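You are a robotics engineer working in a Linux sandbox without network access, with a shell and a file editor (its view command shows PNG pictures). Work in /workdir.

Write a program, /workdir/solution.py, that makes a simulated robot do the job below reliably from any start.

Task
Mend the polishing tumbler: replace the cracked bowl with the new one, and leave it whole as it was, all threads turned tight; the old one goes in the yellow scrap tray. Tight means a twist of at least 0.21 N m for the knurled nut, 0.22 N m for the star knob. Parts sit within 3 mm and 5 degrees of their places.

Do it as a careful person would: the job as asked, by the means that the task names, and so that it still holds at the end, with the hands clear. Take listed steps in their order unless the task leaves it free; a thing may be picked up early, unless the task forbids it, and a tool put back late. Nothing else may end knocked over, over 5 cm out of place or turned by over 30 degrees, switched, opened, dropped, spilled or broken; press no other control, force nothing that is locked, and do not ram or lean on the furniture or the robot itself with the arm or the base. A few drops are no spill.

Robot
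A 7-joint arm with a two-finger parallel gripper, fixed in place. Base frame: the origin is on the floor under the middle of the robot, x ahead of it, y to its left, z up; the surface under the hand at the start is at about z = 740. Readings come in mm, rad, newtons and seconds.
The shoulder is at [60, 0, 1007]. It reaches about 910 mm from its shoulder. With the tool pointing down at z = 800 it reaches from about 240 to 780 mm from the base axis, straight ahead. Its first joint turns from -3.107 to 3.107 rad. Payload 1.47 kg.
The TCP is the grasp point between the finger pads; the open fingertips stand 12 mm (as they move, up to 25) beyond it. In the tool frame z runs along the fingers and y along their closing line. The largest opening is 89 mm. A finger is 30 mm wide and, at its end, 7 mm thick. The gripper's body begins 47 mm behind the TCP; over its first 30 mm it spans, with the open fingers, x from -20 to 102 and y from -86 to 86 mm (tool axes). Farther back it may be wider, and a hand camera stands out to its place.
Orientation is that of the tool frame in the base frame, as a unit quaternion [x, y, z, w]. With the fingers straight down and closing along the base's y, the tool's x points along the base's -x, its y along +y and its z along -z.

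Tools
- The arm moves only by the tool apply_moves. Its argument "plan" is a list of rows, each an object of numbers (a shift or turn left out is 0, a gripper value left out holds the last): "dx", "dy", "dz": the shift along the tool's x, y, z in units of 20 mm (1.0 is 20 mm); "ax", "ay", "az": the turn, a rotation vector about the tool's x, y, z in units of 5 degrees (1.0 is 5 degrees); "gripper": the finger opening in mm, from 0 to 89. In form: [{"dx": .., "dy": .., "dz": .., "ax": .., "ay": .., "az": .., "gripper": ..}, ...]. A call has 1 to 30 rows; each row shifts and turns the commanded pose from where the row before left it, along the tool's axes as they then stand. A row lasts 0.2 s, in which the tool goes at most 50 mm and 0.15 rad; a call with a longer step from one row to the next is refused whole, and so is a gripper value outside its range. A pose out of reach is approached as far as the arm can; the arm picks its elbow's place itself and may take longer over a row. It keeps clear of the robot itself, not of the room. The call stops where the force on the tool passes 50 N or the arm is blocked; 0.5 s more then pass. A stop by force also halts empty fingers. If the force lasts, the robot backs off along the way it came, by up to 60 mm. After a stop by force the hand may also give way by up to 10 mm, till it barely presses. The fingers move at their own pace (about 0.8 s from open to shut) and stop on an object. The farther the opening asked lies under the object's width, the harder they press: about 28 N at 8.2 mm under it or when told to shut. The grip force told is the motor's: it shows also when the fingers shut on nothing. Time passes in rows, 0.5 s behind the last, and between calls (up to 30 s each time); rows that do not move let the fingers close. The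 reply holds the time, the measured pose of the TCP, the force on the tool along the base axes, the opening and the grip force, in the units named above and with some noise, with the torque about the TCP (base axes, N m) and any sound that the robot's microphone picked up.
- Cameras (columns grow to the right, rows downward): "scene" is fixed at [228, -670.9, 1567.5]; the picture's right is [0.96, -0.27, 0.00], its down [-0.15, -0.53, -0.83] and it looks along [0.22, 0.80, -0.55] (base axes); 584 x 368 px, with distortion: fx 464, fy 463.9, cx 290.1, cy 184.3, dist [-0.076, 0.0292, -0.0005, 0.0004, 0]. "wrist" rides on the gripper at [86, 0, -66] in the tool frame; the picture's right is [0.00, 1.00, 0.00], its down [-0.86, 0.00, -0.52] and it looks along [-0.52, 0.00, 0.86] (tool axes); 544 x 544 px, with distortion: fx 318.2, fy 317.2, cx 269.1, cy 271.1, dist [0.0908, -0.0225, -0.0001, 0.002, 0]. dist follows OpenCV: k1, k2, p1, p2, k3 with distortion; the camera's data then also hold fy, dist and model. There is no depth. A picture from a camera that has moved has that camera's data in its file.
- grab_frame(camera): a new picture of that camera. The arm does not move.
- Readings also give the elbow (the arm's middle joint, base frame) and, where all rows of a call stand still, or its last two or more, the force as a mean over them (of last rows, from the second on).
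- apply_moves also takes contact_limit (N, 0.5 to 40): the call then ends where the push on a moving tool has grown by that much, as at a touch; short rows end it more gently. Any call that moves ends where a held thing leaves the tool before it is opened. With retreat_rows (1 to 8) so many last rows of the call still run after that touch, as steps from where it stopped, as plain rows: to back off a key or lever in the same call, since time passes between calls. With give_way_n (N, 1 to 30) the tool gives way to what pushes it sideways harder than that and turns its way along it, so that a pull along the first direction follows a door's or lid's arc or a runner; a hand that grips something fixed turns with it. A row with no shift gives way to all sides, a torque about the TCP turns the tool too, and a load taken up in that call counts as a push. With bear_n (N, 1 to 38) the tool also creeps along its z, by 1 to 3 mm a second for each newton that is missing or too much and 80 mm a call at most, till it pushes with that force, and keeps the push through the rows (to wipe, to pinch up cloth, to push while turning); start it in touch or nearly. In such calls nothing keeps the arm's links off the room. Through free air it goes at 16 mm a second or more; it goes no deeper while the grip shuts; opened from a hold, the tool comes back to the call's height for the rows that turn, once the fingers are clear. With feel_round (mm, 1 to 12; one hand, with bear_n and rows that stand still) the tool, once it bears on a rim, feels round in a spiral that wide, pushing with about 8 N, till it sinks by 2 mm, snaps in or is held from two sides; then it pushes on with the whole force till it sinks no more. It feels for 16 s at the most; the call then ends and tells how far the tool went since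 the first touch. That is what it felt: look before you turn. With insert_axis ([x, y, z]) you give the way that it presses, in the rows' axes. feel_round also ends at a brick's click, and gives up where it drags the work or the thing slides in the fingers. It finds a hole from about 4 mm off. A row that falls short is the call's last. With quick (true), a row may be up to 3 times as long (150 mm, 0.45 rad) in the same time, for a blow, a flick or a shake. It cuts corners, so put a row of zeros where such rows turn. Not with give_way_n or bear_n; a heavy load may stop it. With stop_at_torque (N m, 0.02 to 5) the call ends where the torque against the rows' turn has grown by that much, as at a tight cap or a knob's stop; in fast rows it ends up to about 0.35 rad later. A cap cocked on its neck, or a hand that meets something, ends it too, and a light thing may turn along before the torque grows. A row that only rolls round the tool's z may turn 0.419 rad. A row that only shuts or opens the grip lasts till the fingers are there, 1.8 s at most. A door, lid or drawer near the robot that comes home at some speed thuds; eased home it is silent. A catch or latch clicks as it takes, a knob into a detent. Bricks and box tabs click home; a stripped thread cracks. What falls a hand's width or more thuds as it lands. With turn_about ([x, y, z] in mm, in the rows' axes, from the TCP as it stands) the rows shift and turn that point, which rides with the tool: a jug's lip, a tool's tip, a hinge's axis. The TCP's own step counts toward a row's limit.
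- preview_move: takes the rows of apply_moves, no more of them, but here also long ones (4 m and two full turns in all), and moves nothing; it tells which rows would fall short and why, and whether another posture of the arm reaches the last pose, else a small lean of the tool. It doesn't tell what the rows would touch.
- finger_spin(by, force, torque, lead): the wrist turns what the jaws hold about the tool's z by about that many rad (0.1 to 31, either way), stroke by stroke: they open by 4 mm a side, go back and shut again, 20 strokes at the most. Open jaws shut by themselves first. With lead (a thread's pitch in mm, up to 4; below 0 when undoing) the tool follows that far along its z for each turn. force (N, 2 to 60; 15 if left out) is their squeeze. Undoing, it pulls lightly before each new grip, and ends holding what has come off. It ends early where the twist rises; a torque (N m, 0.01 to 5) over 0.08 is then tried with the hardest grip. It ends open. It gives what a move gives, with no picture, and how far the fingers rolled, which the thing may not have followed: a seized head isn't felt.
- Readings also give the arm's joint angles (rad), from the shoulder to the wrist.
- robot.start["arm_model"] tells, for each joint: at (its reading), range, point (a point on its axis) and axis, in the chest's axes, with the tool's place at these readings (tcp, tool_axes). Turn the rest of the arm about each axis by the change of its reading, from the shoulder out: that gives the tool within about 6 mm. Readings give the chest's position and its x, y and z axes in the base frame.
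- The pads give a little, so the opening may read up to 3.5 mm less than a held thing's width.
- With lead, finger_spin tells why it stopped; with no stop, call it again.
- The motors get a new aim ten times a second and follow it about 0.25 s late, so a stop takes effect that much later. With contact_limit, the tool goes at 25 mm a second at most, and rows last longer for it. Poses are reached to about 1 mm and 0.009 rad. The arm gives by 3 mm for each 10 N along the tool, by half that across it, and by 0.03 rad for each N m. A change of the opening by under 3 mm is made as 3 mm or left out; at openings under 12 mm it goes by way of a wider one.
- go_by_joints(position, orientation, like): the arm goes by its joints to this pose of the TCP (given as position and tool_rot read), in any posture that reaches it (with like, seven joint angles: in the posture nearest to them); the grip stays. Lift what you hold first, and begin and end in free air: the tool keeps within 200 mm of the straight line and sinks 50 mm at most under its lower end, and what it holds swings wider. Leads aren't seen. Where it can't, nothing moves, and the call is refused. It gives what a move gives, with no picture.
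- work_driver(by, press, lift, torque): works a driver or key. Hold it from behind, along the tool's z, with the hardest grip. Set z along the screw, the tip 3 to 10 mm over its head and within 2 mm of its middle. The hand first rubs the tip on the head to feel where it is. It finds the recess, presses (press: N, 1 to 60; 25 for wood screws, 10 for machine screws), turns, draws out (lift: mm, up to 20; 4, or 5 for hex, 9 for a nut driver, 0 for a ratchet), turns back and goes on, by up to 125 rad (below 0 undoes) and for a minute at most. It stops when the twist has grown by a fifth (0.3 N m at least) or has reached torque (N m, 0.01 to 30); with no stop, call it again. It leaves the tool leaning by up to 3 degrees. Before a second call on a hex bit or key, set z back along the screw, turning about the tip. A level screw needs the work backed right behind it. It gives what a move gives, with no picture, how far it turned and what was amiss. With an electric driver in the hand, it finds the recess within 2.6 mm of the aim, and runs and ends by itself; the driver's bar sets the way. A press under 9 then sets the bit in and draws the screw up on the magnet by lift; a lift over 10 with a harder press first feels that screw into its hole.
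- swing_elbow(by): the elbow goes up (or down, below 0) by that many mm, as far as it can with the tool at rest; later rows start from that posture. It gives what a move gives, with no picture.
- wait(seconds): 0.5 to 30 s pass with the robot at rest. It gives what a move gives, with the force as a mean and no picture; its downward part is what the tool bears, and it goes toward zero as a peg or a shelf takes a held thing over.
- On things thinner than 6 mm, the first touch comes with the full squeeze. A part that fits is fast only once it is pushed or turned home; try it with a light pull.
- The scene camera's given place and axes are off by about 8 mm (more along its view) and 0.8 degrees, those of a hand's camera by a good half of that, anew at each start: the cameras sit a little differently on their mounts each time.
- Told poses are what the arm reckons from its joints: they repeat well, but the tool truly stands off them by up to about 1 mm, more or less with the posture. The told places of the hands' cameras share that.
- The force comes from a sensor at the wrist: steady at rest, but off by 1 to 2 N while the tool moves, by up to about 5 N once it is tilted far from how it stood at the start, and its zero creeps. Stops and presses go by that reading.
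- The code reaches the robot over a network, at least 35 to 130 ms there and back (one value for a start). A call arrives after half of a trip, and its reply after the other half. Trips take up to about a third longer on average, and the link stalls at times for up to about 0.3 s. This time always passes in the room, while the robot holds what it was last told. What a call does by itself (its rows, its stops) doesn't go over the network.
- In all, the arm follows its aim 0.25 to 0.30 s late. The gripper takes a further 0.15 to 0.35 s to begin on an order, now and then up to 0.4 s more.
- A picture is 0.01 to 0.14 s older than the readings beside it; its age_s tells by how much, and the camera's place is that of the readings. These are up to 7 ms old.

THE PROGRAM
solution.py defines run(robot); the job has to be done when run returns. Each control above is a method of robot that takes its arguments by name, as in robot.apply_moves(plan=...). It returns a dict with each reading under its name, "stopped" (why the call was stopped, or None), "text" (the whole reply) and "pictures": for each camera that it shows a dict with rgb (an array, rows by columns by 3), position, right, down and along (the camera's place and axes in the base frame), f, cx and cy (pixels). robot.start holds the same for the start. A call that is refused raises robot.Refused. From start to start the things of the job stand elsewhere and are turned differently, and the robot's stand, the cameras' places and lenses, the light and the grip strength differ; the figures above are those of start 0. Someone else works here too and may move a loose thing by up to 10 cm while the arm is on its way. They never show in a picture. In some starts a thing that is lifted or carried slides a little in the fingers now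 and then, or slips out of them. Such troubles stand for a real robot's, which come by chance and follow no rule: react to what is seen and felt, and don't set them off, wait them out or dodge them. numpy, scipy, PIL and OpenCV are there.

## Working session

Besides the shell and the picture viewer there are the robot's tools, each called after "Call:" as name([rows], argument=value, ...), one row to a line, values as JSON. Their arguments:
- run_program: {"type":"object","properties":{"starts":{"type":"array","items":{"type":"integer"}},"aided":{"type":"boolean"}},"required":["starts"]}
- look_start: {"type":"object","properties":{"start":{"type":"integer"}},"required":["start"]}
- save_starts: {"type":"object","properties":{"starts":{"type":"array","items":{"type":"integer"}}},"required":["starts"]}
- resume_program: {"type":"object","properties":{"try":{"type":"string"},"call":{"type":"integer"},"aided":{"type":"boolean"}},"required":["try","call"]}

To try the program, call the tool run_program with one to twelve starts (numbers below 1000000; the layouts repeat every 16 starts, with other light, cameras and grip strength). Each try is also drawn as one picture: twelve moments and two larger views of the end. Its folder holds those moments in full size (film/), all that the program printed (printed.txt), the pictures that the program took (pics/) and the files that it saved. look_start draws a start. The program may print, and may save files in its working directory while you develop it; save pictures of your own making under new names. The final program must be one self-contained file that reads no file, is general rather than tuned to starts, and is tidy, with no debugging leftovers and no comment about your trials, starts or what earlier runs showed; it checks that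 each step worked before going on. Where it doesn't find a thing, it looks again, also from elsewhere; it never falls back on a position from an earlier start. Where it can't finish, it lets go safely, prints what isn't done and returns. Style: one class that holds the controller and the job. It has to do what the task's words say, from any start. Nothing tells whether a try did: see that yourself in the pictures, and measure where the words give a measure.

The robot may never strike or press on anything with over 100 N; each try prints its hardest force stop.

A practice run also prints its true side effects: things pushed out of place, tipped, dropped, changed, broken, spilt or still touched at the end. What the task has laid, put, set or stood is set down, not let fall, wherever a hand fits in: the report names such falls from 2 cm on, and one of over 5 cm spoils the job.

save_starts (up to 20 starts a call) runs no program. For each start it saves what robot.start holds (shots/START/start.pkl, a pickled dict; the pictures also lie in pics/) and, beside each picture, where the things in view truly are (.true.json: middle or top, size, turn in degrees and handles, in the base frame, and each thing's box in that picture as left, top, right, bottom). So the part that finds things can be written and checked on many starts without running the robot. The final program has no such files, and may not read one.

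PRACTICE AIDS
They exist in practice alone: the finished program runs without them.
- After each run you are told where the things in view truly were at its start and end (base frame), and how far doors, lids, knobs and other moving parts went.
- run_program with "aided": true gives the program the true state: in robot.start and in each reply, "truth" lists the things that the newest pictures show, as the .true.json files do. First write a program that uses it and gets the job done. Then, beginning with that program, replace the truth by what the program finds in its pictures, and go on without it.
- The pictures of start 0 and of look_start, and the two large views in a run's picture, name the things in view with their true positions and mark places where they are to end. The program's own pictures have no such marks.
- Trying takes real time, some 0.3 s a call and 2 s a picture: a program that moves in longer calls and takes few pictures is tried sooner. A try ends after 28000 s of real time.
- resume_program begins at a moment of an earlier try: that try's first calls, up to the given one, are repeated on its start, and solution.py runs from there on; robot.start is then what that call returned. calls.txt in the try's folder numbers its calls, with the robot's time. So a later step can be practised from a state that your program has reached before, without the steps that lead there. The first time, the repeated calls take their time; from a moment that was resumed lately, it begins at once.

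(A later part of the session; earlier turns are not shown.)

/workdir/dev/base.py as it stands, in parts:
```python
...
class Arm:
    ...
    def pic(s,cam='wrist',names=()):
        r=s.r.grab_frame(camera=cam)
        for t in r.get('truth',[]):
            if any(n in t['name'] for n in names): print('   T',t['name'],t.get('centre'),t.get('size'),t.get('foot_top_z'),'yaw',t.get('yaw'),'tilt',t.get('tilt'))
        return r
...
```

```bash
cd /workdir; ls; ls runs | tail -30; cat dev/base.py; nproc; free -g; python3 -c "import cv2, scipy, numpy; print(cv2.__version__, scipy.__version__, numpy.__version__)"
```

```text
dev
pics
runs
shots
solution.py
start0
002_start0
003_start0
004_start0
005_start0
006_start0
007_start0
008_start0
009_start0
010_start0
011_start0
011_start1
011_start10
011_start11
011_start2
011_start3
011_start4
011_start5
011_start6
011_start7
011_start8
011_start9
import numpy as np, cv2, json
from scipy.spatial.transform import Rotation as Rot

def down(yaw_deg=0.0, pitch=0.0):
    R0=np.array([[-1,0,0],[0,1,0],[0,0,-1.0]])
    return Rot.from_euler('z',yaw_deg,degrees=True).as_matrix()@R0@Rot.from_euler('y',pitch,degrees=True).as_matrix()
def tip(g): return 12+np.sqrt(55**2-(g/2-8.9)**2)-42.04
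SKIP=('time_s','position','tool_rot','ft_','finger_gap','grip_force','joint angles','elbow','chest','joints allow','mean force','stops so far','stopped')
class Arm:
    def __init__(s,robot):
        s.r=robot; s.last=robot.start
        s.sync()
    def sync(s):
        s.p,s.R=s.pose()
    def pose(s):
        return np.array(s.last['position'],float), Rot.from_quat(s.last['tool_rot']).as_matrix()
    def rows(s,p,R,step=40,ang=0.13):
        p0,R0=s.p,s.R
        p=np.array(p,float)
        rv=Rot.from_matrix(R0.T@R).as_rotvec()
        n=int(max(1,np.ceil(np.linalg.norm(p-p0)/step),np.ceil(np.linalg.norm(rv)/ang)))
        rows=[]; Rc=R0
        for i in range(n):
            d=Rc.T@(p-p0)/n/20; a=np.degrees(rv/n)/5
            rows.append(dict(dx=d[0],dy=d[1],dz=d[2],ax=a[0],ay=a[1],az=a[2]))
            Rc=Rc@Rot.from_rotvec(rv/n).as_matrix()
        return [{k:float(v) for k,v in r.items()} for r in rows]
    def go(s,p,R=None,gripper=None,step=40,tag='go',**kw):
        R=s.R if R is None else R
        rows=s.rows(p,R,step)
        if gripper is not None: rows[0]['gripper']=gripper
        s.p,s.R=np.array(p,float),R
        for i in range(0,len(rows),30):
            s.last=s.r.apply_moves(plan=rows[i:i+30],**kw)
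            if s.last['stopped']: break
        s.show(tag)
        if s.last['stopped'] or np.linalg.norm(s.pose()[0]-s.p)>4: s.sync()
        return s.last
    def do(s,name,sync=True,**kw):
        s.last=getattr(s.r,name)(**kw); s.show(name)
        if sync: s.sync()
        return s.last
    def grip(s,g):
        s.last=s.r.apply_moves(plan=[dict(gripper=g)]); s.show('grip')
    def pic(s,cam='wrist',names=()):
        r=s.r.grab_frame(camera=cam)
        for t in r.get('truth',[]):
            if any(n in t['name'] for n in names): print('   T',t['name'],t.get('centre'),t.get('size'),t.get('foot_top_z'),'yaw',t.get('yaw'),'tilt',t.get('tilt'))
        return r
    def show(s,tag=''):
        l=s.last; p,R=s.pose()
        print(tag,l['time_s'],l['position'],'err',np.round(p-s.p,1),np.round(np.degrees(Rot.from_matrix(R@s.R.T).as_rotvec()),1),'F',l['ft_force'],'T',l['ft_torque'],'g',l['finger_gap'],l['grip_force'],'j7',l['joint angles'][6],(l['stopped'] or '')[:70],
              *['\n      '+x for x in l['text'].split('\n') if not x.startswith(SKIP)])
    def roll(s,ang,per=0.4):
        n=int(np.ceil(abs(ang)/per-1e-9)); s.R=s.R@Rot.from_rotvec([0,0,ang]).as_matrix()
        return [dict(az=float(np.degrees(ang/n)/5)) for _ in range(n)]
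    def lift(s,d):
        s.p=s.p-s.R[:,2]*d
        return [dict(dz=float(-d/20))]
    def run(s,rows,tag='run',**kw):
        s.last=s.r.apply_moves(plan=rows,**kw); s.show(tag)
        if s.last['stopped']: s.sync()
        return s.last
    def j7(s): return s.last['joint angles'][6]
    def radial(s,p,j7=0.0):
        return down(np.degrees(np.arctan2(p[1],p[0]-60)-np.pi-j7))
    def unscrew(s,op,cl,n=14):
        s.run(s.roll(2.2-s.j7()),'wind')
        s.grip(cl)
        s.run(s.roll(-0.4,0.1),'break')
        rows=s.roll(-4.0)+s.lift(4.2)+[{}]
        for i in range(n):
            r=s.run(rows,'stroke%d'%i)
            if r['ft_force'][2]>-2.0 and i>1: return True
            rows=s.lift(-3.5)+[dict(gripper=op)]+s.roll(4.4)+[dict(gripper=cl)]+s.roll(-4.4)+s.lift(4.2)+[{}]
        raise RuntimeError('not off')
    def raise_(s,z,lim=8):
        r=s.go([*s.p[:2],z],contact_limit=lim,tag='raise')
        if r['stopped'] or r['ft_force'][2]<-8: raise RuntimeError('stuck')
2
               total        used        free      shared  buff/cache   available
Mem:               3           0           3           0           0           3
Swap:              0           0           0
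4.12.0 1.16.1 2.3.5
```

```bash
cd /workdir; cat solution.py | sed -n '/^def run/,$p'; cat dev/kin.py; ls runs/011_start0 runs/011_start0/pics; cat shots/0/pics/*wrist.true.json | head -c 3000
```

```text
def run(robot):
    a=Arm(robot); log=[]
    def shot(tag):
        a.last=robot.apply_moves(plan=[{}])
        r=robot.grab_frame(camera='wrist')
        pic=dict(r['pictures']['wrist']); pic['jpg']=cv2.imencode('.png',pic.pop('rgb'))[1]
        log.append(dict(tag=tag,pic=pic,truth=r.get('truth'),reading={k:v for k,v in a.last.items() if k not in('pictures','truth')}))
        return r
    def polar(az,r,z): return np.array([60+r*np.cos(np.radians(az)),r*np.sin(np.radians(az)),z])
    p=polar(20,450,1230)
    a.do('go_by_joints',position=list(p),orientation=list(Rot.from_matrix(a.radial(p,1.57)).as_quat()),like=[0.35,0.3,0,1.0,0,1.5,1.57])
    print(a.last['joint angles'])
    shot('s0')
    p=polar(50,450,1230); a.go(p,a.radial(p,1.57)); shot('s1')
    p=polar(62,450,1230); a.go(p,a.radial(p,1.57)); a.run(a.roll(-3.14)); shot('s2')
    C=[np.array(t['centre'][:2]) for l in log for t in l['truth'] if t['name']=='star knob'][0]
    u=(C-[60,0])/np.linalg.norm(C-[60,0]); v=np.array([-u[1],u[0]])
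    G=C-70*u
    a.go([*G,1060],a.radial(G,-1.57)); shot('c0')
    a.go([*C,1005],a.radial(C,-2.2)); shot('c1')
    for i in range(3):
        a.run(a.roll(1.466)); shot('c%d'%(i+2))
    G=C-45*u
    a.go([*G,985],a.radial(G,1.57)); shot('c5')
    a.go([*C,990],a.radial(C,1.57),gripper=20); shot('c6')
    a.go([*C,965],contact_limit=3); shot('touch')
    a.go([*C,990])
    for k in range(4):
        tgt=np.array([*(C+np.random.randn(2)*2),985.0]); a.go(tgt+[0,0,8],tag='pre'); 
        a.go(tgt,tag='x'); e=[np.round(a.pose()[0]-tgt,1)]
        for j in range(4):
            a.go(a.p+0.7*(tgt-a.pose()[0]),tag='x'); e.append(np.round(a.pose()[0]-tgt,1))
        print('SETTLE',*e)
    pickle.dump(log,open('log.pkl','wb'))
import numpy as np, pickle
from scipy.spatial.transform import Rotation as Rot
from scipy.optimize import least_squares
S=pickle.load(open('/workdir/shots/0/start.pkl','rb')); M=S['arm_model']
def fk(q):
    p=np.array(M['tcp'],float); R=np.array(M['tool_axes'],float).T
    for i in range(6,-1,-1):
        a=np.array(M['axis'][i]); a/=np.linalg.norm(a); c=np.array(M['point'][i])
        Q=Rot.from_rotvec(a*(q[i]-M['at'][i])).as_matrix()
        p=c+Q@(p-c); R=Q@R
    return p+np.array([0,0,1007.0]),R
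if __name__=='__main__':
    P=np.array(M['point']); 
    sh=P[1]; el=P[3]; w5=P[5]; w7=P[6]; tcp=np.array(M['tcp'])
    print('upper',np.linalg.norm(el-sh),'fore',np.linalg.norm(w5-el),'w5->tcp',tcp-w5, np.linalg.norm((tcp-w5)[:2]))
    L=np.linalg.norm(el-sh)+np.linalg.norm(w5-el); print(L)
    for tilt in (0,5,10,15,20,30,45):
        t=np.radians(tilt); out=[]
        for z in (750,800,850,900,950,1000,1020,1050,1100):
            # tool points outward by tilt
            dr=76*np.cos(t)+247*np.sin(t); dz=-247*np.cos(t)+76*np.sin(t)
            h=z-dz-1007
            out.append(int(np.sqrt(L**2-h**2)+dr))
        print(tilt,out)
runs/011_start0:
calls.txt
film
film.png
log.pkl
pics
printed.txt
solution.py

runs/011_start0/pics:
000_scene.json
000_scene.png
000_wrist.json
000_wrist.png
004_wrist.json
004_wrist.png
007_wrist.json
007_wrist.png
012_wrist.json
012_wrist.png
015_wrist.json
015_wrist.png
019_wrist.json
019_wrist.png
022_wrist.json
022_wrist.png
026_wrist.json
026_wrist.png
029_wrist.json
029_wrist.png
032_wrist.json
032_wrist.png
036_wrist.json
036_wrist.png
039_wrist.json
039_wrist.png
{"time_s": 0.0, "things": [{"name": "tumbler base", "centre": [509.0, 336.0, 843.0], "size": [148.0, 148.0, 206.0], "yaw": -91.0, "tilt": 0, "foot_top_z": [740.0, 946.0], "box": [237, 266, 335, 332]}, {"name": "new bowl", "centre": [489.0, 541.0, 775.0], "size": [151.0, 151.0, 70.0], "yaw": -52.0, "tilt": 0, "foot_top_z": [740.0, 810.0], "box": [379, 260, 515, 365]}, {"name": "tumbler lid", "centre": [509.0, 336.0, 907.0], "size": [156.0, 156.0, 36.0], "yaw": -91.0, "tilt": 0, "foot_top_z": [889.0, 925.0], "box": [222, 338, 364, 434]}, {"name": "red fibre washer", "centre": [509.0, 336.0, 928.0], "size": [28.0, 28.0, 6.0], "yaw": -91.0, "tilt": 0, "foot_top_z": [925.0, 931.0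], "box": [280, 406, 308, 422]}, {"name": "star knob", "centre": [509.0, 336.0, 941.0], "size": [38.0, 38.0, 20.0], "yaw": -91.0, "tilt": 0, "foot_top_z": [931.0, 951.0], "box": [275, 414, 313, 450]}, {"name": "cracked bowl", "centre": [509.0, 336.0, 860.0], "size": [151.0, 151.0, 70.0], "yaw": -91.0, "tilt": 0, "foot_top_z": [825.0, 895.0], "box": [228, 310, 354, 368]}, {"name": "yellow scrap tray", "top": [560.0, 126.0, 744.0], "size": [190.0, 190.0], "yaw": 92.0}, {"name": "ribbed washer rest", "centre": [388.0, 110.0, 746.0], "size": [140.0, 44.0, 13.0], "yaw": -90.0, "tilt": 0, "foot_top_z": [740.0, 753.0], "box": [57, 218, 175, 250]}]}
```

```bash
cd /workdir; cat > dev/mont.py <<'E'
import sys, cv2, numpy as np
def mont(files,out,cols=3,size=None):
    ims=[cv2.imread(f) if isinstance(f,str) else f for f in files]
    if size: ims=[cv2.resize(i,(size,int(size*i.shape[0]/i.shape[1])),interpolation=cv2.INTER_AREA) for i in ims]
    h=max(i.shape[0] for i in ims); w=max(i.shape[1] for i in ims)
    rows=(len(ims)+cols-1)//cols
    M=np.zeros((rows*h,cols*w,3),np.uint8)
    for k,i in enumerate(ims):
        if i.ndim==2: i=cv2.cvtColor(i,cv2.COLOR_GRAY2BGR)
        M[k//cols*h:k//cols*h+i.shape[0],k%cols*w:k%cols*w+i.shape[1]]=i
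    cv2.imwrite(out,M)
if __name__=='__main__':
    mont(sys.argv[3:],sys.argv[1],int(sys.argv[2]))
E
cd runs/011_start0/pics; python3 /workdir/dev/mont.py /tmp/m.png 3 004_wrist.png 007_wrist.png 012_wrist.png 015_wrist.png 019_wrist.png 022_wrist.png 032_wrist.png 036_wrist.png 000_scene.png
```

```text
(no output)
```

View /tmp/m.png

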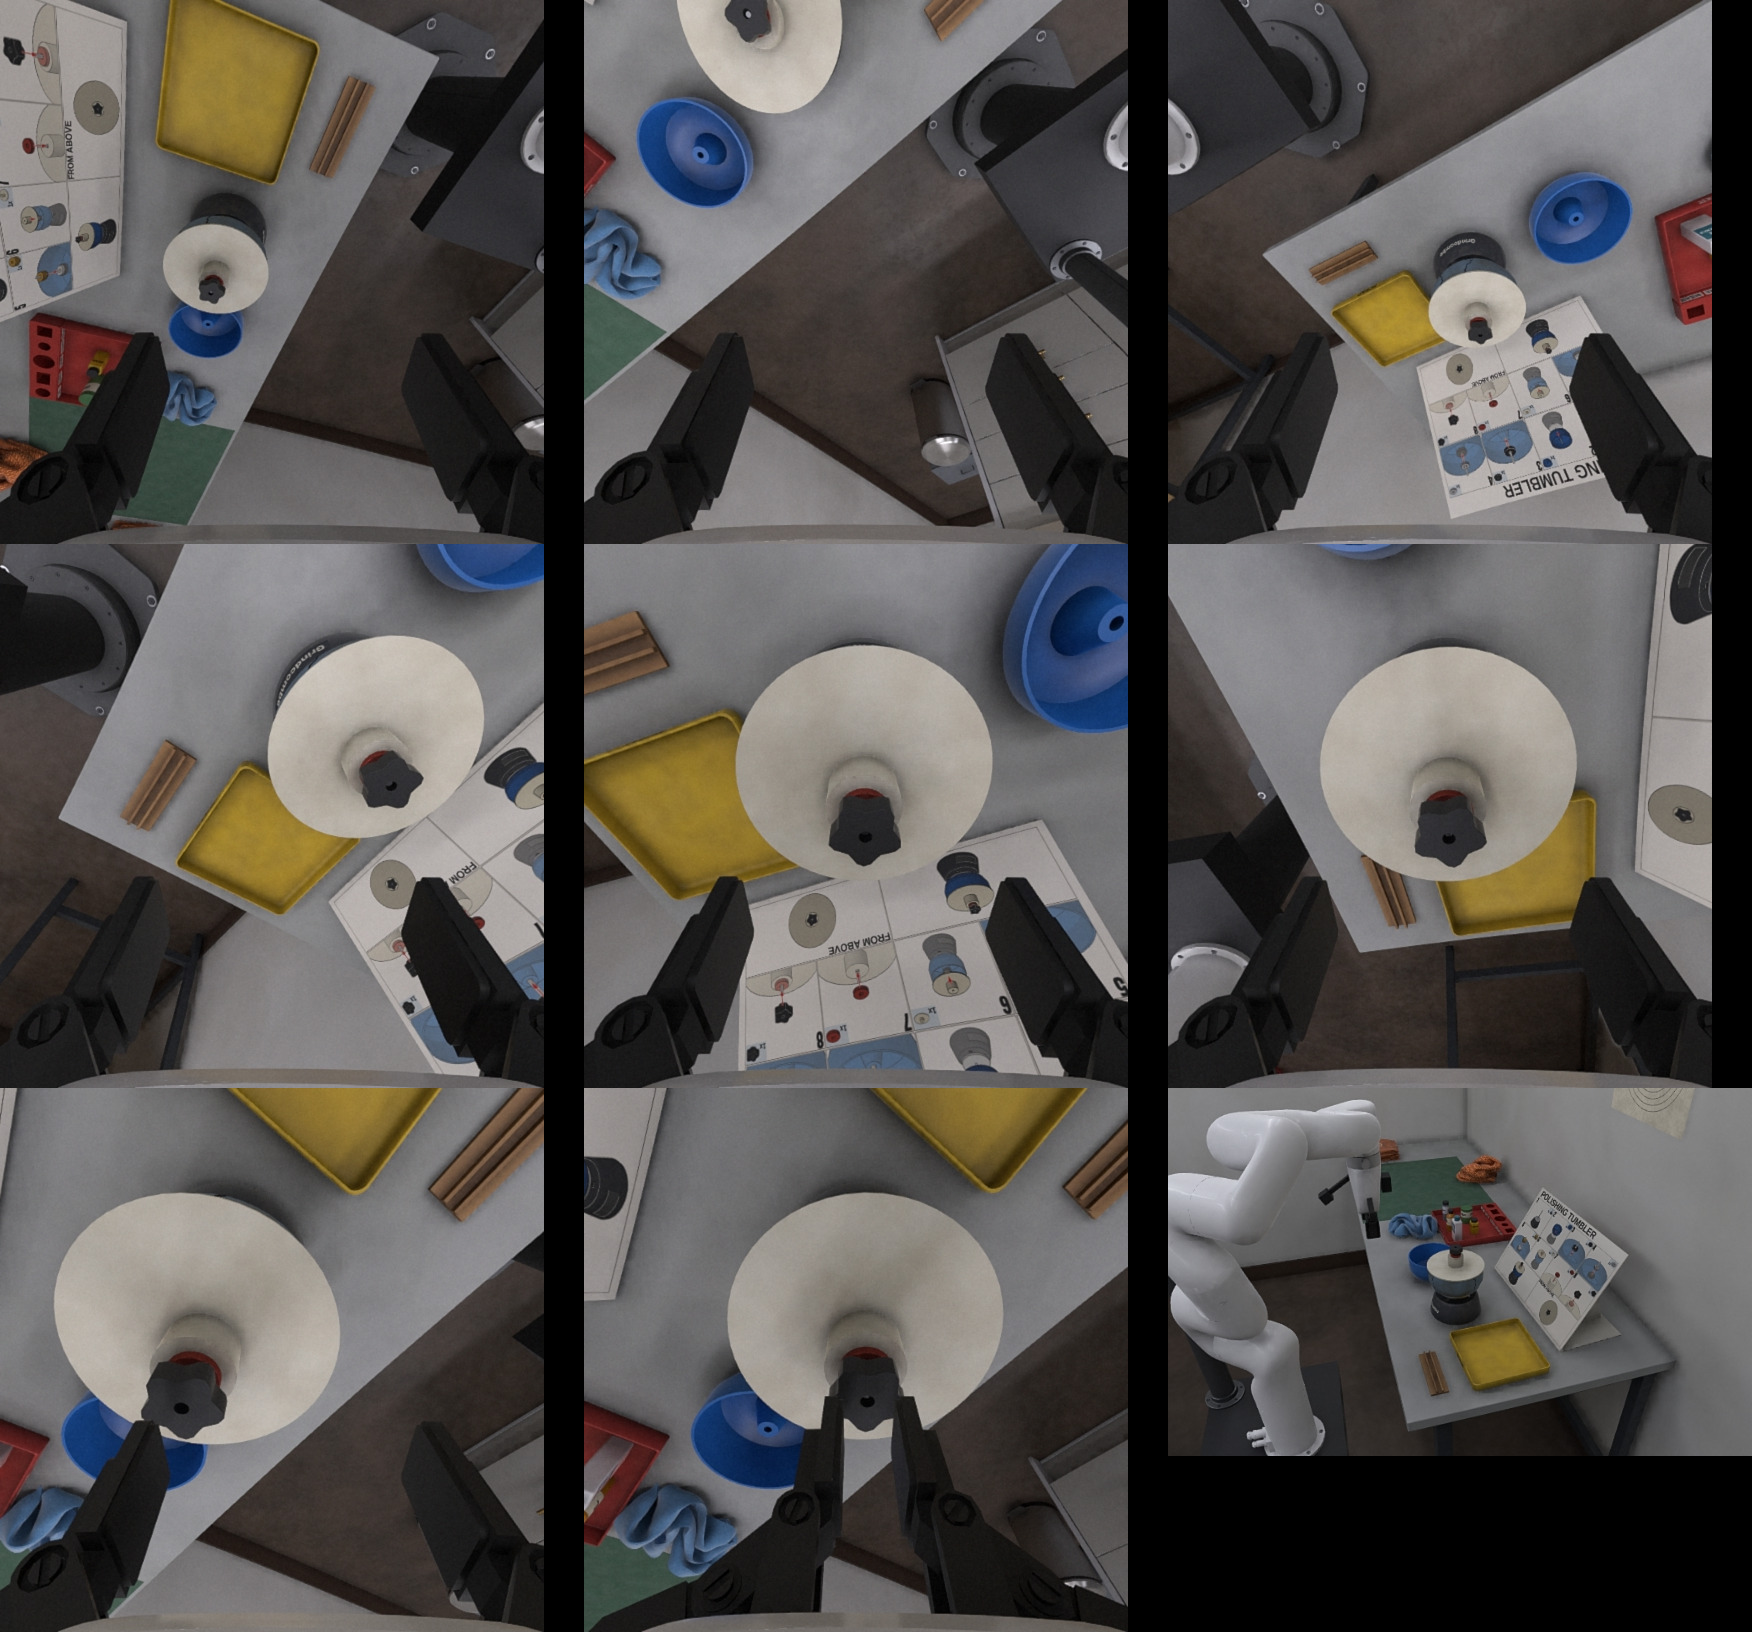

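```bash
cd /workdir; cat > dev/load.py <<'E'
import pickle, cv2, numpy as np
def load(k,run='011'):
    L=pickle.load(open(f'/workdir/runs/{run}_start{k}/log.pkl','rb'))
    for l in L:
        if 'pic' in l and 'jpg' in l['pic']: l['pic']['rgb']=cv2.imdecode(l['pic'].pop('jpg'),cv2.IMREAD_COLOR)
    return L
E
cd dev; python3 -c "
from load import *; from mont import mont
ims=[]
for k in range(12):
    L=load(k); ims.append(L[0]['pic']['rgb'][...,::-1])
mont(ims,'/tmp/m.png',4,430)
ims=[]
for k in range(12):
    L=load(k); ims.append(L[2]['pic']['rgb'][...,::-1])
mont(ims,'/tmp/m2.png',4,430)
print({k:v for k,v in L[0]['pic'].items() if k!='rgb'})
print(L[0]['reading'])
"
```

```text
{'position': array([ 514.3,   70.3, 1294.3]), 'right': array([-9.388e-01, -3.446e-01,  2.000e-04]), 'down': array([-0.2941,  0.8017,  0.5202]), 'along': array([-0.1795,  0.4883, -0.854 ]), 'f': 318.2, 'cx': 269.1, 'cy': 271.1, 'fy': 317.2, 'dist': array([ 0.0908, -0.0225, -0.0001,  0.002 ,  0.    ]), 'model': 'radial', 'age_s': 0.026}
{'stopped': None, 'text': "time_s: 5.0\nposition: [482.8, 153.6, 1230.1]\ntool_rot: [0.82, -0.572, -0.001, -0.001]\nft_force: [-0.8, 0.2, 0.3]\nmean force: [-0.8, 0.17, 0.32]\nft_torque: [-0.03, -0.12, 0.0]\nfinger_gap: 88.9\ngrip_force: 0.0\njoint angles: [0.36, 0.07, -0.014, 1.182, 0.003, 1.89, 1.564]\nelbow: [127.9, 25.1, 1295.9]\njoints allow a turn about the tool's z of: [1.396, -4.538]\nchest position: [-0.0, -0.1, 1007.2]\nchest axes: [[1.0, 0.0, 0.0], [0.0, 1.0, 0.0], [0.0, 0.0, 1.0]]", 'time_s': 5.0, 'position': [482.8, 153.6, 1230.1], 'tool_rot': [0.82, -0.572, -0.001, -0.001], 'ft_force': [-0.8, 0.2, 0.3], 'mean force': [-0.8, 0.17, 0.32], 'ft_torque': [-0.03, -0.12, 0.0], 'finger_gap': 88.9, 'grip_force': 0.0, 'joint angles': [0.36, 0.07, -0.014,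 1.182, 0.003, 1.89, 1.564], 'elbow': [127.9, 25.1, 1295.9], "joints allow a turn about the tool's z of": [1.396, -4.538], 'chest position': [-0.0, -0.1, 1007.2], 'chest axes': [[1.0, 0.0, 0.0], [0.0, 1.0, 0.0], [0.0, 0.0, 1.0]]}
```

View /tmp/m.png

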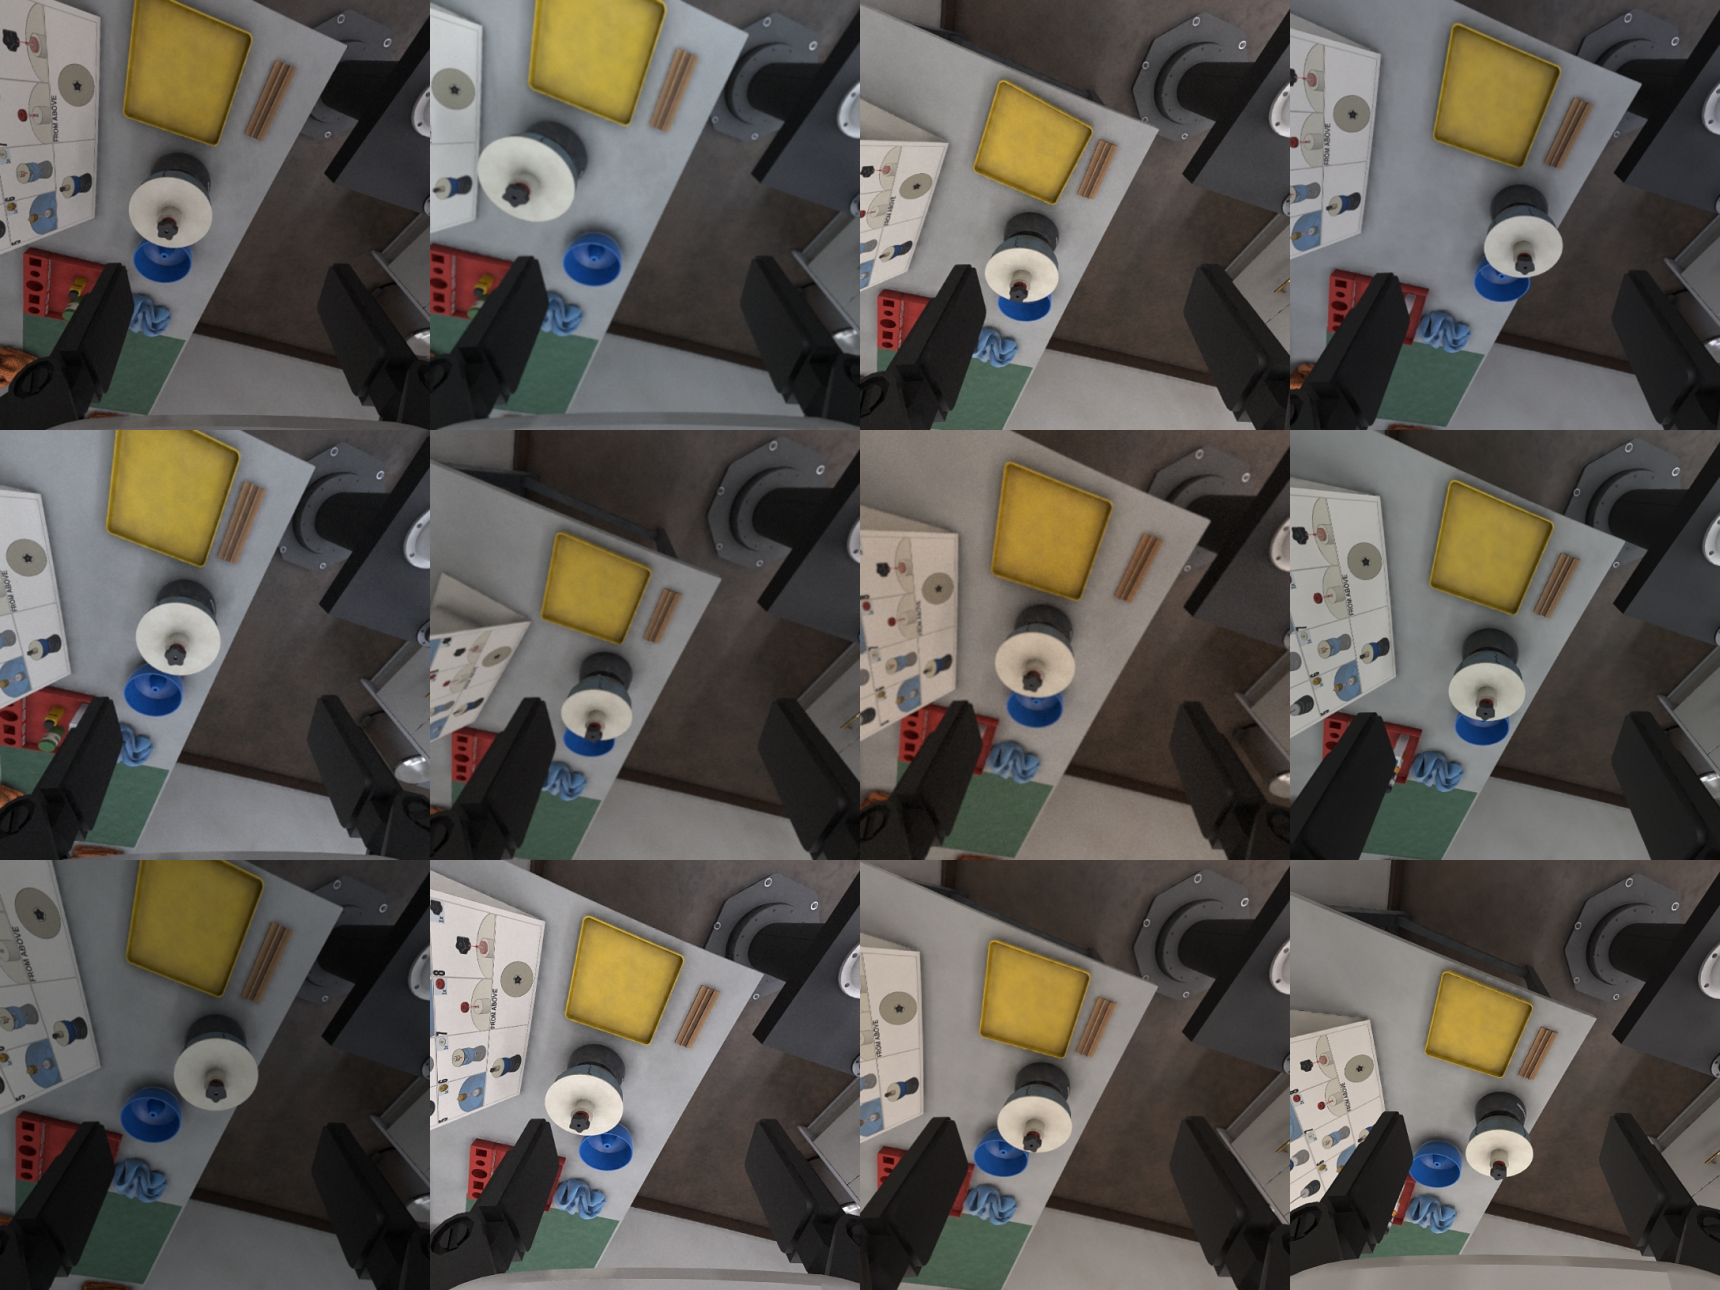

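View /tmp/m2.png

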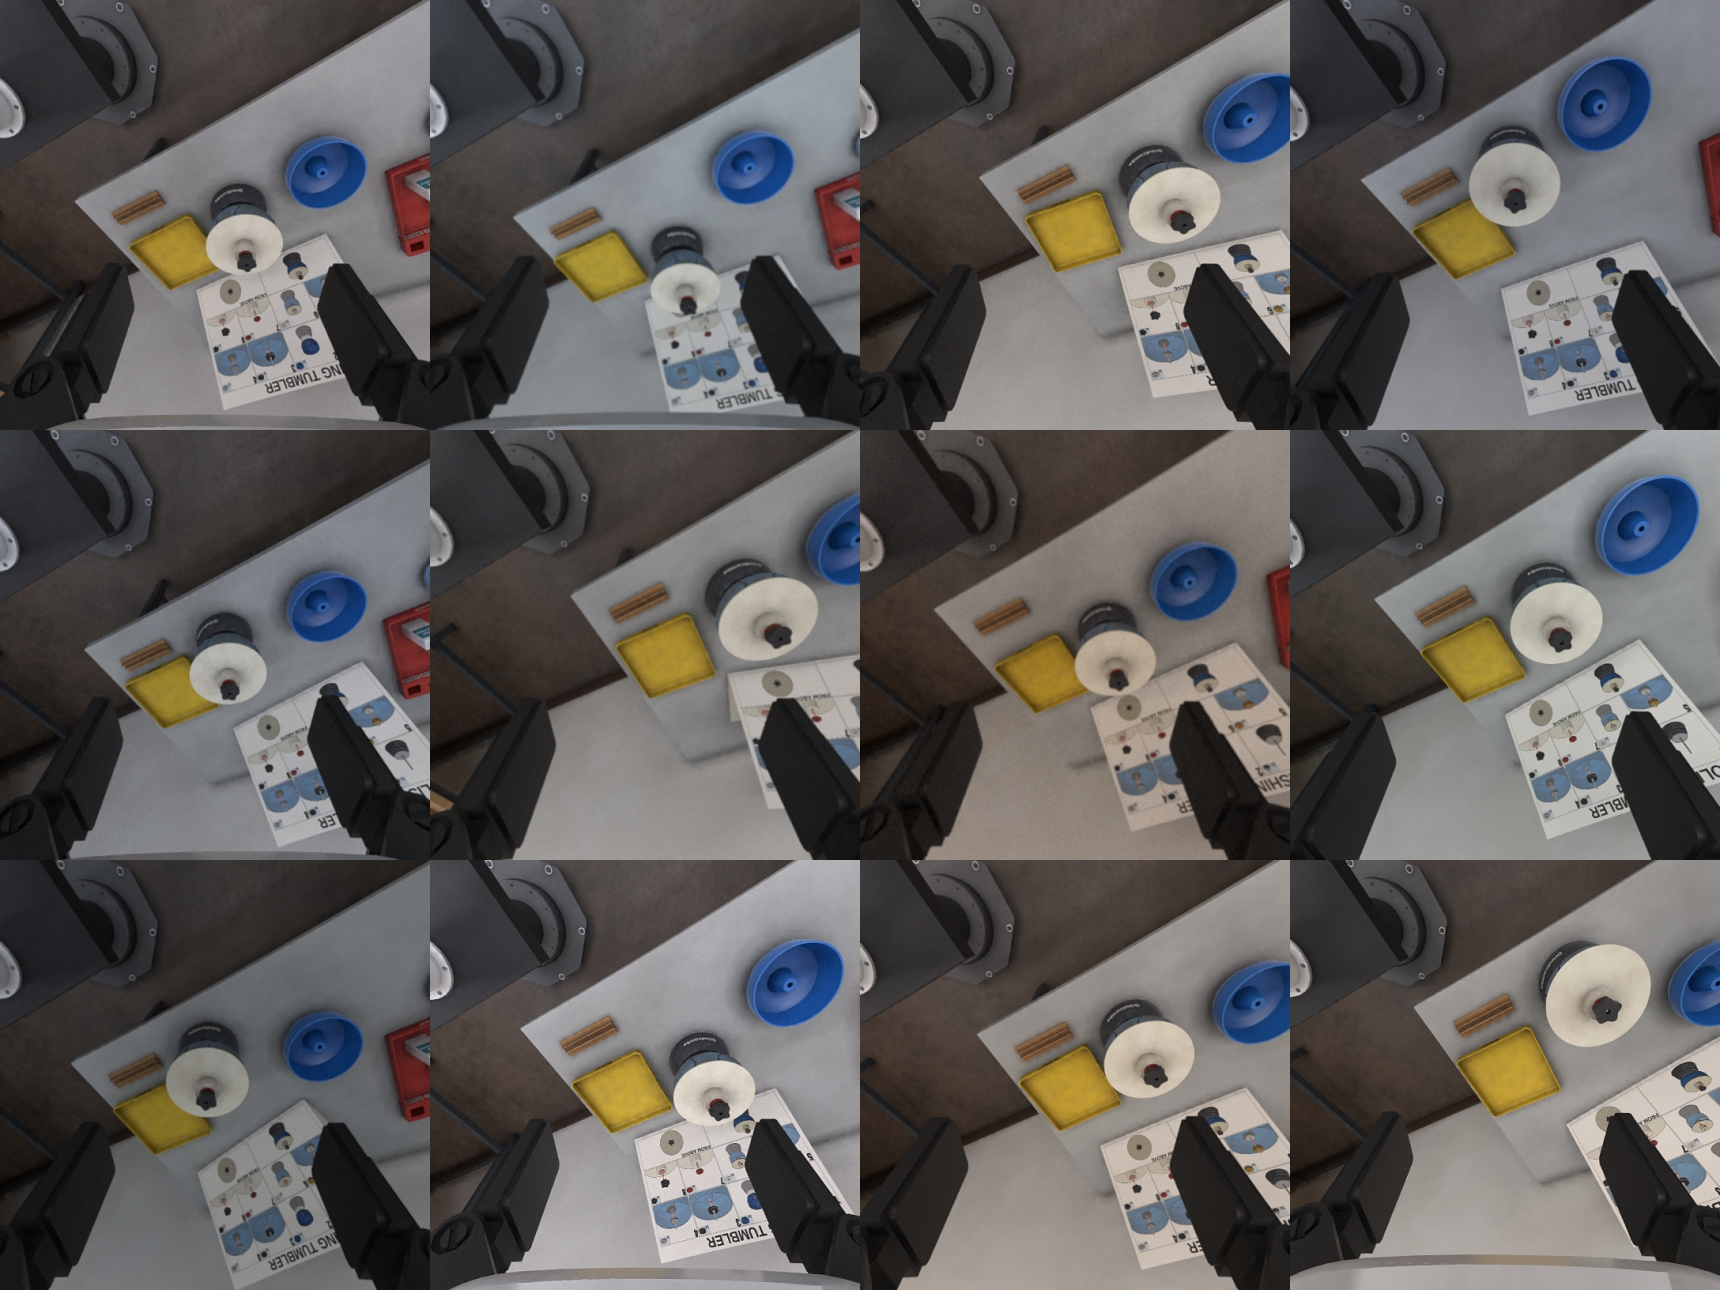

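```bash
cd /workdir/dev; python3 -c "
from load import *
from scipy.spatial.transform import Rotation as Rot
np.set_printoptions(precision=3,suppress=True,linewidth=200)
for k in range(12):
    L=load(k); out=[]
    for l in L:
        p=np.array(l['reading']['position']); R=Rot.from_quat(l['reading']['tool_rot']).as_matrix(); c=l['pic']
        out.append(np.r_[R.T@(c['position']-p),R.T@c['along'],R.T@c['right']])
    out=np.array(out); print(k,out.mean(0),out.std(0)[:4],c['f'],c['cx'],c['cy'])
for t in L[0]['truth']: print(t)
"
cd ../runs/007_start0; ls pics | grep png | tr '\n' ' '; cd ../008_start0; ls pics | grep png | tr '\n' ' '; cd ../006_start0;  ls pics | grep png | tr '\n' ' '
```

```text
0 [ 86.525   0.119 -65.703  -0.517   0.001   0.856   0.001   1.     -0.001] [0.408 0.529 0.165 0.001] 318.2 269.1 271.1
1 [ 86.241  -0.061 -65.854  -0.517   0.001   0.856   0.001   1.     -0.001] [0.588 0.446 0.165 0.001] 318.2 269.1 271.1
2 [ 86.516   0.226 -65.807  -0.517   0.      0.856  -0.      1.     -0.   ] [0.269 0.585 0.12  0.001] 318.2 269.1 271.1
3 [ 86.26   -0.164 -65.735  -0.517   0.      0.856   0.001   1.      0.   ] [0.425 0.559 0.188 0.001] 318.2 269.1 271.1
4 [ 86.483  -0.069 -65.758  -0.517   0.001   0.856   0.001   1.     -0.   ] [0.318 0.398 0.205 0.001] 318.2 269.1 271.1
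5 [ 86.601  -0.184 -65.916  -0.517   0.001   0.856   0.      1.     -0.001] [0.301 0.334 0.104 0.001] 318.2 269.1 271.1
6 [ 86.304  -0.026 -65.832  -0.517  -0.001   0.856  -0.001   1.      0.   ] [0.442 0.286 0.138 0.001] 318.2 269.1 271.1
7 [ 86.495   0.18  -65.811  -0.518   0.001   0.856   0.001   1.      0.   ] [0.298 0.523 0.185 0.001] 318.2 269.1 271.1
8 [ 86.57   -0.019 -65.856  -0.517  -0.      0.856  -0.      1.      0.   ] [0.51  0.218 0.156 0.001] 318.2 269.1 271.1
9 [ 86.662  -0.049 -65.802  -0.518  -0.001   0.856  -0.001   1.      0.   ] [0.484 0.331 0.124 0.001] 318.2 269.1 271.1
10 [ 86.603   0.027 -65.809  -0.517  -0.      0.856  -0.002   1.     -0.   ] [0.386 0.251 0.192 0.001] 318.2 269.1 271.1
11 [ 88.851  -0.069 -64.326  -0.517  -0.001   0.856  -0.001   1.      0.001] [0.435 0.524 0.205 0.001] 318.2 269.1 271.1
{'name': 'tumbler base', 'centre': [361.0, 514.0, 843.0], 'size': [148.0, 148.0, 206.0], 'yaw': -52.0, 'tilt': 0, 'foot_top_z': [740.0, 946.0]}
{'name': 'new bowl', 'centre': [481.0, 738.0, 775.0], 'size': [151.0, 151.0, 70.0], 'yaw': -75.0, 'tilt': 0, 'foot_top_z': [740.0, 810.0]}
{'name': 'tumbler lid', 'centre': [361.0, 514.0, 907.0], 'size': [156.0, 156.0, 36.0], 'yaw': -52.0, 'tilt': 0, 'foot_top_z': [889.0, 925.0]}
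{'name': 'red fibre washer', 'centre': [361.0, 514.0, 928.0], 'size': [28.0, 28.0, 6.0], 'yaw': -52.0, 'tilt': 0, 'foot_top_z': [925.0, 931.0]}
{'name': 'star knob', 'centre': [361.0, 514.0, 941.0], 'size': [38.0, 38.0, 20.0], 'yaw': -52.0, 'tilt': 0, 'foot_top_z': [931.0, 951.0]}
{'name': 'cracked bowl', 'centre': [361.0, 514.0, 860.0], 'size': [151.0, 151.0, 70.0], 'yaw': -52.0, 'tilt': 0, 'foot_top_z': [825.0, 895.0]}
{'name': 'yellow scrap tray', 'top': [498.0, 295.0, 744.0], 'size': [190.0, 190.0], 'yaw': 90.0}
085_scene.png 088_wrist.png 106_wrist.png 110_wrist.png 116_wrist.png 120_wrist.png 125_wrist.png 129_wrist.png 135_wrist.png 138_wrist.png 142_wrist.png 145_wrist.png 152_wrist.png 155_wrist.png 157_wrist.png 159_wrist.png 161_wrist.png 163_wrist.png 166_wrist.png 169_wrist.png 173_wrist.png 176_wrist.png 178_wrist.png 181_wrist.png 183_wrist.png 186_wrist.png 188_wrist.png 191_wrist.png 193_wrist.png 196_wrist.png 198_wrist.png 200_wrist.png 202_wrist.png 219_wrist.png 222_wrist.png 229_wrist.png 244_wrist.png 251_wrist.png 267_wrist.png 273_wrist.png 287_wrist.png 291_wrist.png 320_wrist.png 329_wrist.png 344_wrist.png 351_wrist.png 366_wrist.png 373_wrist.png 386_wrist.png 407_wrist.png 419_wrist.png 421_wrist.png 000_scene.png 000_wrist.png 025_wrist.png 028_wrist.png 036_wrist.png 039_wrist.png 045_wrist.png 047_wrist.png 050_wrist.png 053_wrist.png 058_wrist.png 063_wrist.png 065_wrist.png 068_wrist.png 075_wrist.png 078_wrist.png 080_wrist.png 083_wrist.png 084_scene.png 
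```

```bash
cd /workdir/dev; cat > geo.py <<'E'
import numpy as np, cv2
from scipy.spatial.transform import Rotation as Rot
from scipy.optimize import least_squares
from scipy import ndimage as ndi
def mkview(pic):
    R=np.array([pic['right'],pic['down'],pic['along']],float).T
    u,_,vt=np.linalg.svd(R)
    return dict(R=u@vt,p=np.array(pic['position'],float),f=np.array([pic['f'],pic['fy']]),c=np.array([pic['cx'],pic['cy']]),dist=np.array(pic['dist'],float),rgb=pic['rgb'].astype(np.float32))
def campose(v,m):
    return v['p']+v['R']@m[:3], v['R']@Rot.from_rotvec(m[3:6]).as_matrix()
def project(v,P,m):
    p,R=campose(v,m); q=(P-p)@R
    z=np.maximum(q[...,2],1e-3); x,y=q[...,0]/z,q[...,1]/z
    x=np.clip(x,-1.3,1.3); y=np.clip(y,-1.3,1.3)
    k1,k2,p1,p2,k3=v['dist']; r=x*x+y*y; s=1+r*(k1+r*(k2+r*k3))
    return np.stack([x*s+2*p1*x*y+p2*(r+2*x*x),y*s+p1*(r+2*y*y)+2*p2*x*y],-1)*v['f']+v['c']
def rays(v,uv):
    K=np.array([[v['f'][0],0,v['c'][0]],[0,v['f'][1],v['c'][1]],[0,0,1]])
    n=cv2.undistortPoints(np.asarray(uv,float).reshape(-1,1,2),K,v['dist']).reshape(-1,2)
    return np.c_[n,np.ones(len(n))]
def hit(v,ray,z,m):
    p,R=campose(v,m); d=ray@R.T
    return p+d*((z-p[2])/d[:,2])[:,None]
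def sample(v,P,m,img=None):
    uv=project(v,P,m).astype(np.float32)
    return cv2.remap(v['rgb'] if img is None else img,uv[...,0],uv[...,1],cv2.INTER_LINEAR,borderMode=cv2.BORDER_CONSTANT,borderValue=(np.nan,)*3)
def grid(x0,x1,y0,y1,s,z):
    X,Y=np.meshgrid(np.arange(x0,x1,s),np.arange(y0,y1,s),indexing='ij')
    return np.stack([X,Y,np.full(X.shape,float(z))],-1)
E
python3 -c "
from load import *; from mont import mont; from geo import *
ims=[]
G=grid(150,900,-100,900,2.3,740)
for k in range(12):
    L=load(k); T={t['name']:t for l in L[:3] for t in l['truth']}
    a=np.nan_to_num(sample(mkview(L[0]['pic']),G,np.zeros(6))); b=np.nan_to_num(sample(mkview(L[2]['pic']),G,np.zeros(6)))
    im=(0.5*a+0.5*b)[...,::-1].astype(np.uint8).copy()
    px=lambda p:(int((p[1]+100)/2.3),int((p[0]-150)/2.3))
    cv2.circle(im,px((60,0)),int(715/2.3),(0,255,0),1)
    for n in('tumbler lid','new bowl'): cv2.circle(im,px(T[n]['centre']),int(78/2.3),(0,0,255),1)
    cv2.putText(im,str(k),(5,25),0,0.9,(255,255,255),2)
    ims.append(im)
mont(ims,'/tmp/m.png',4)
"
```

```text
(no output)
```

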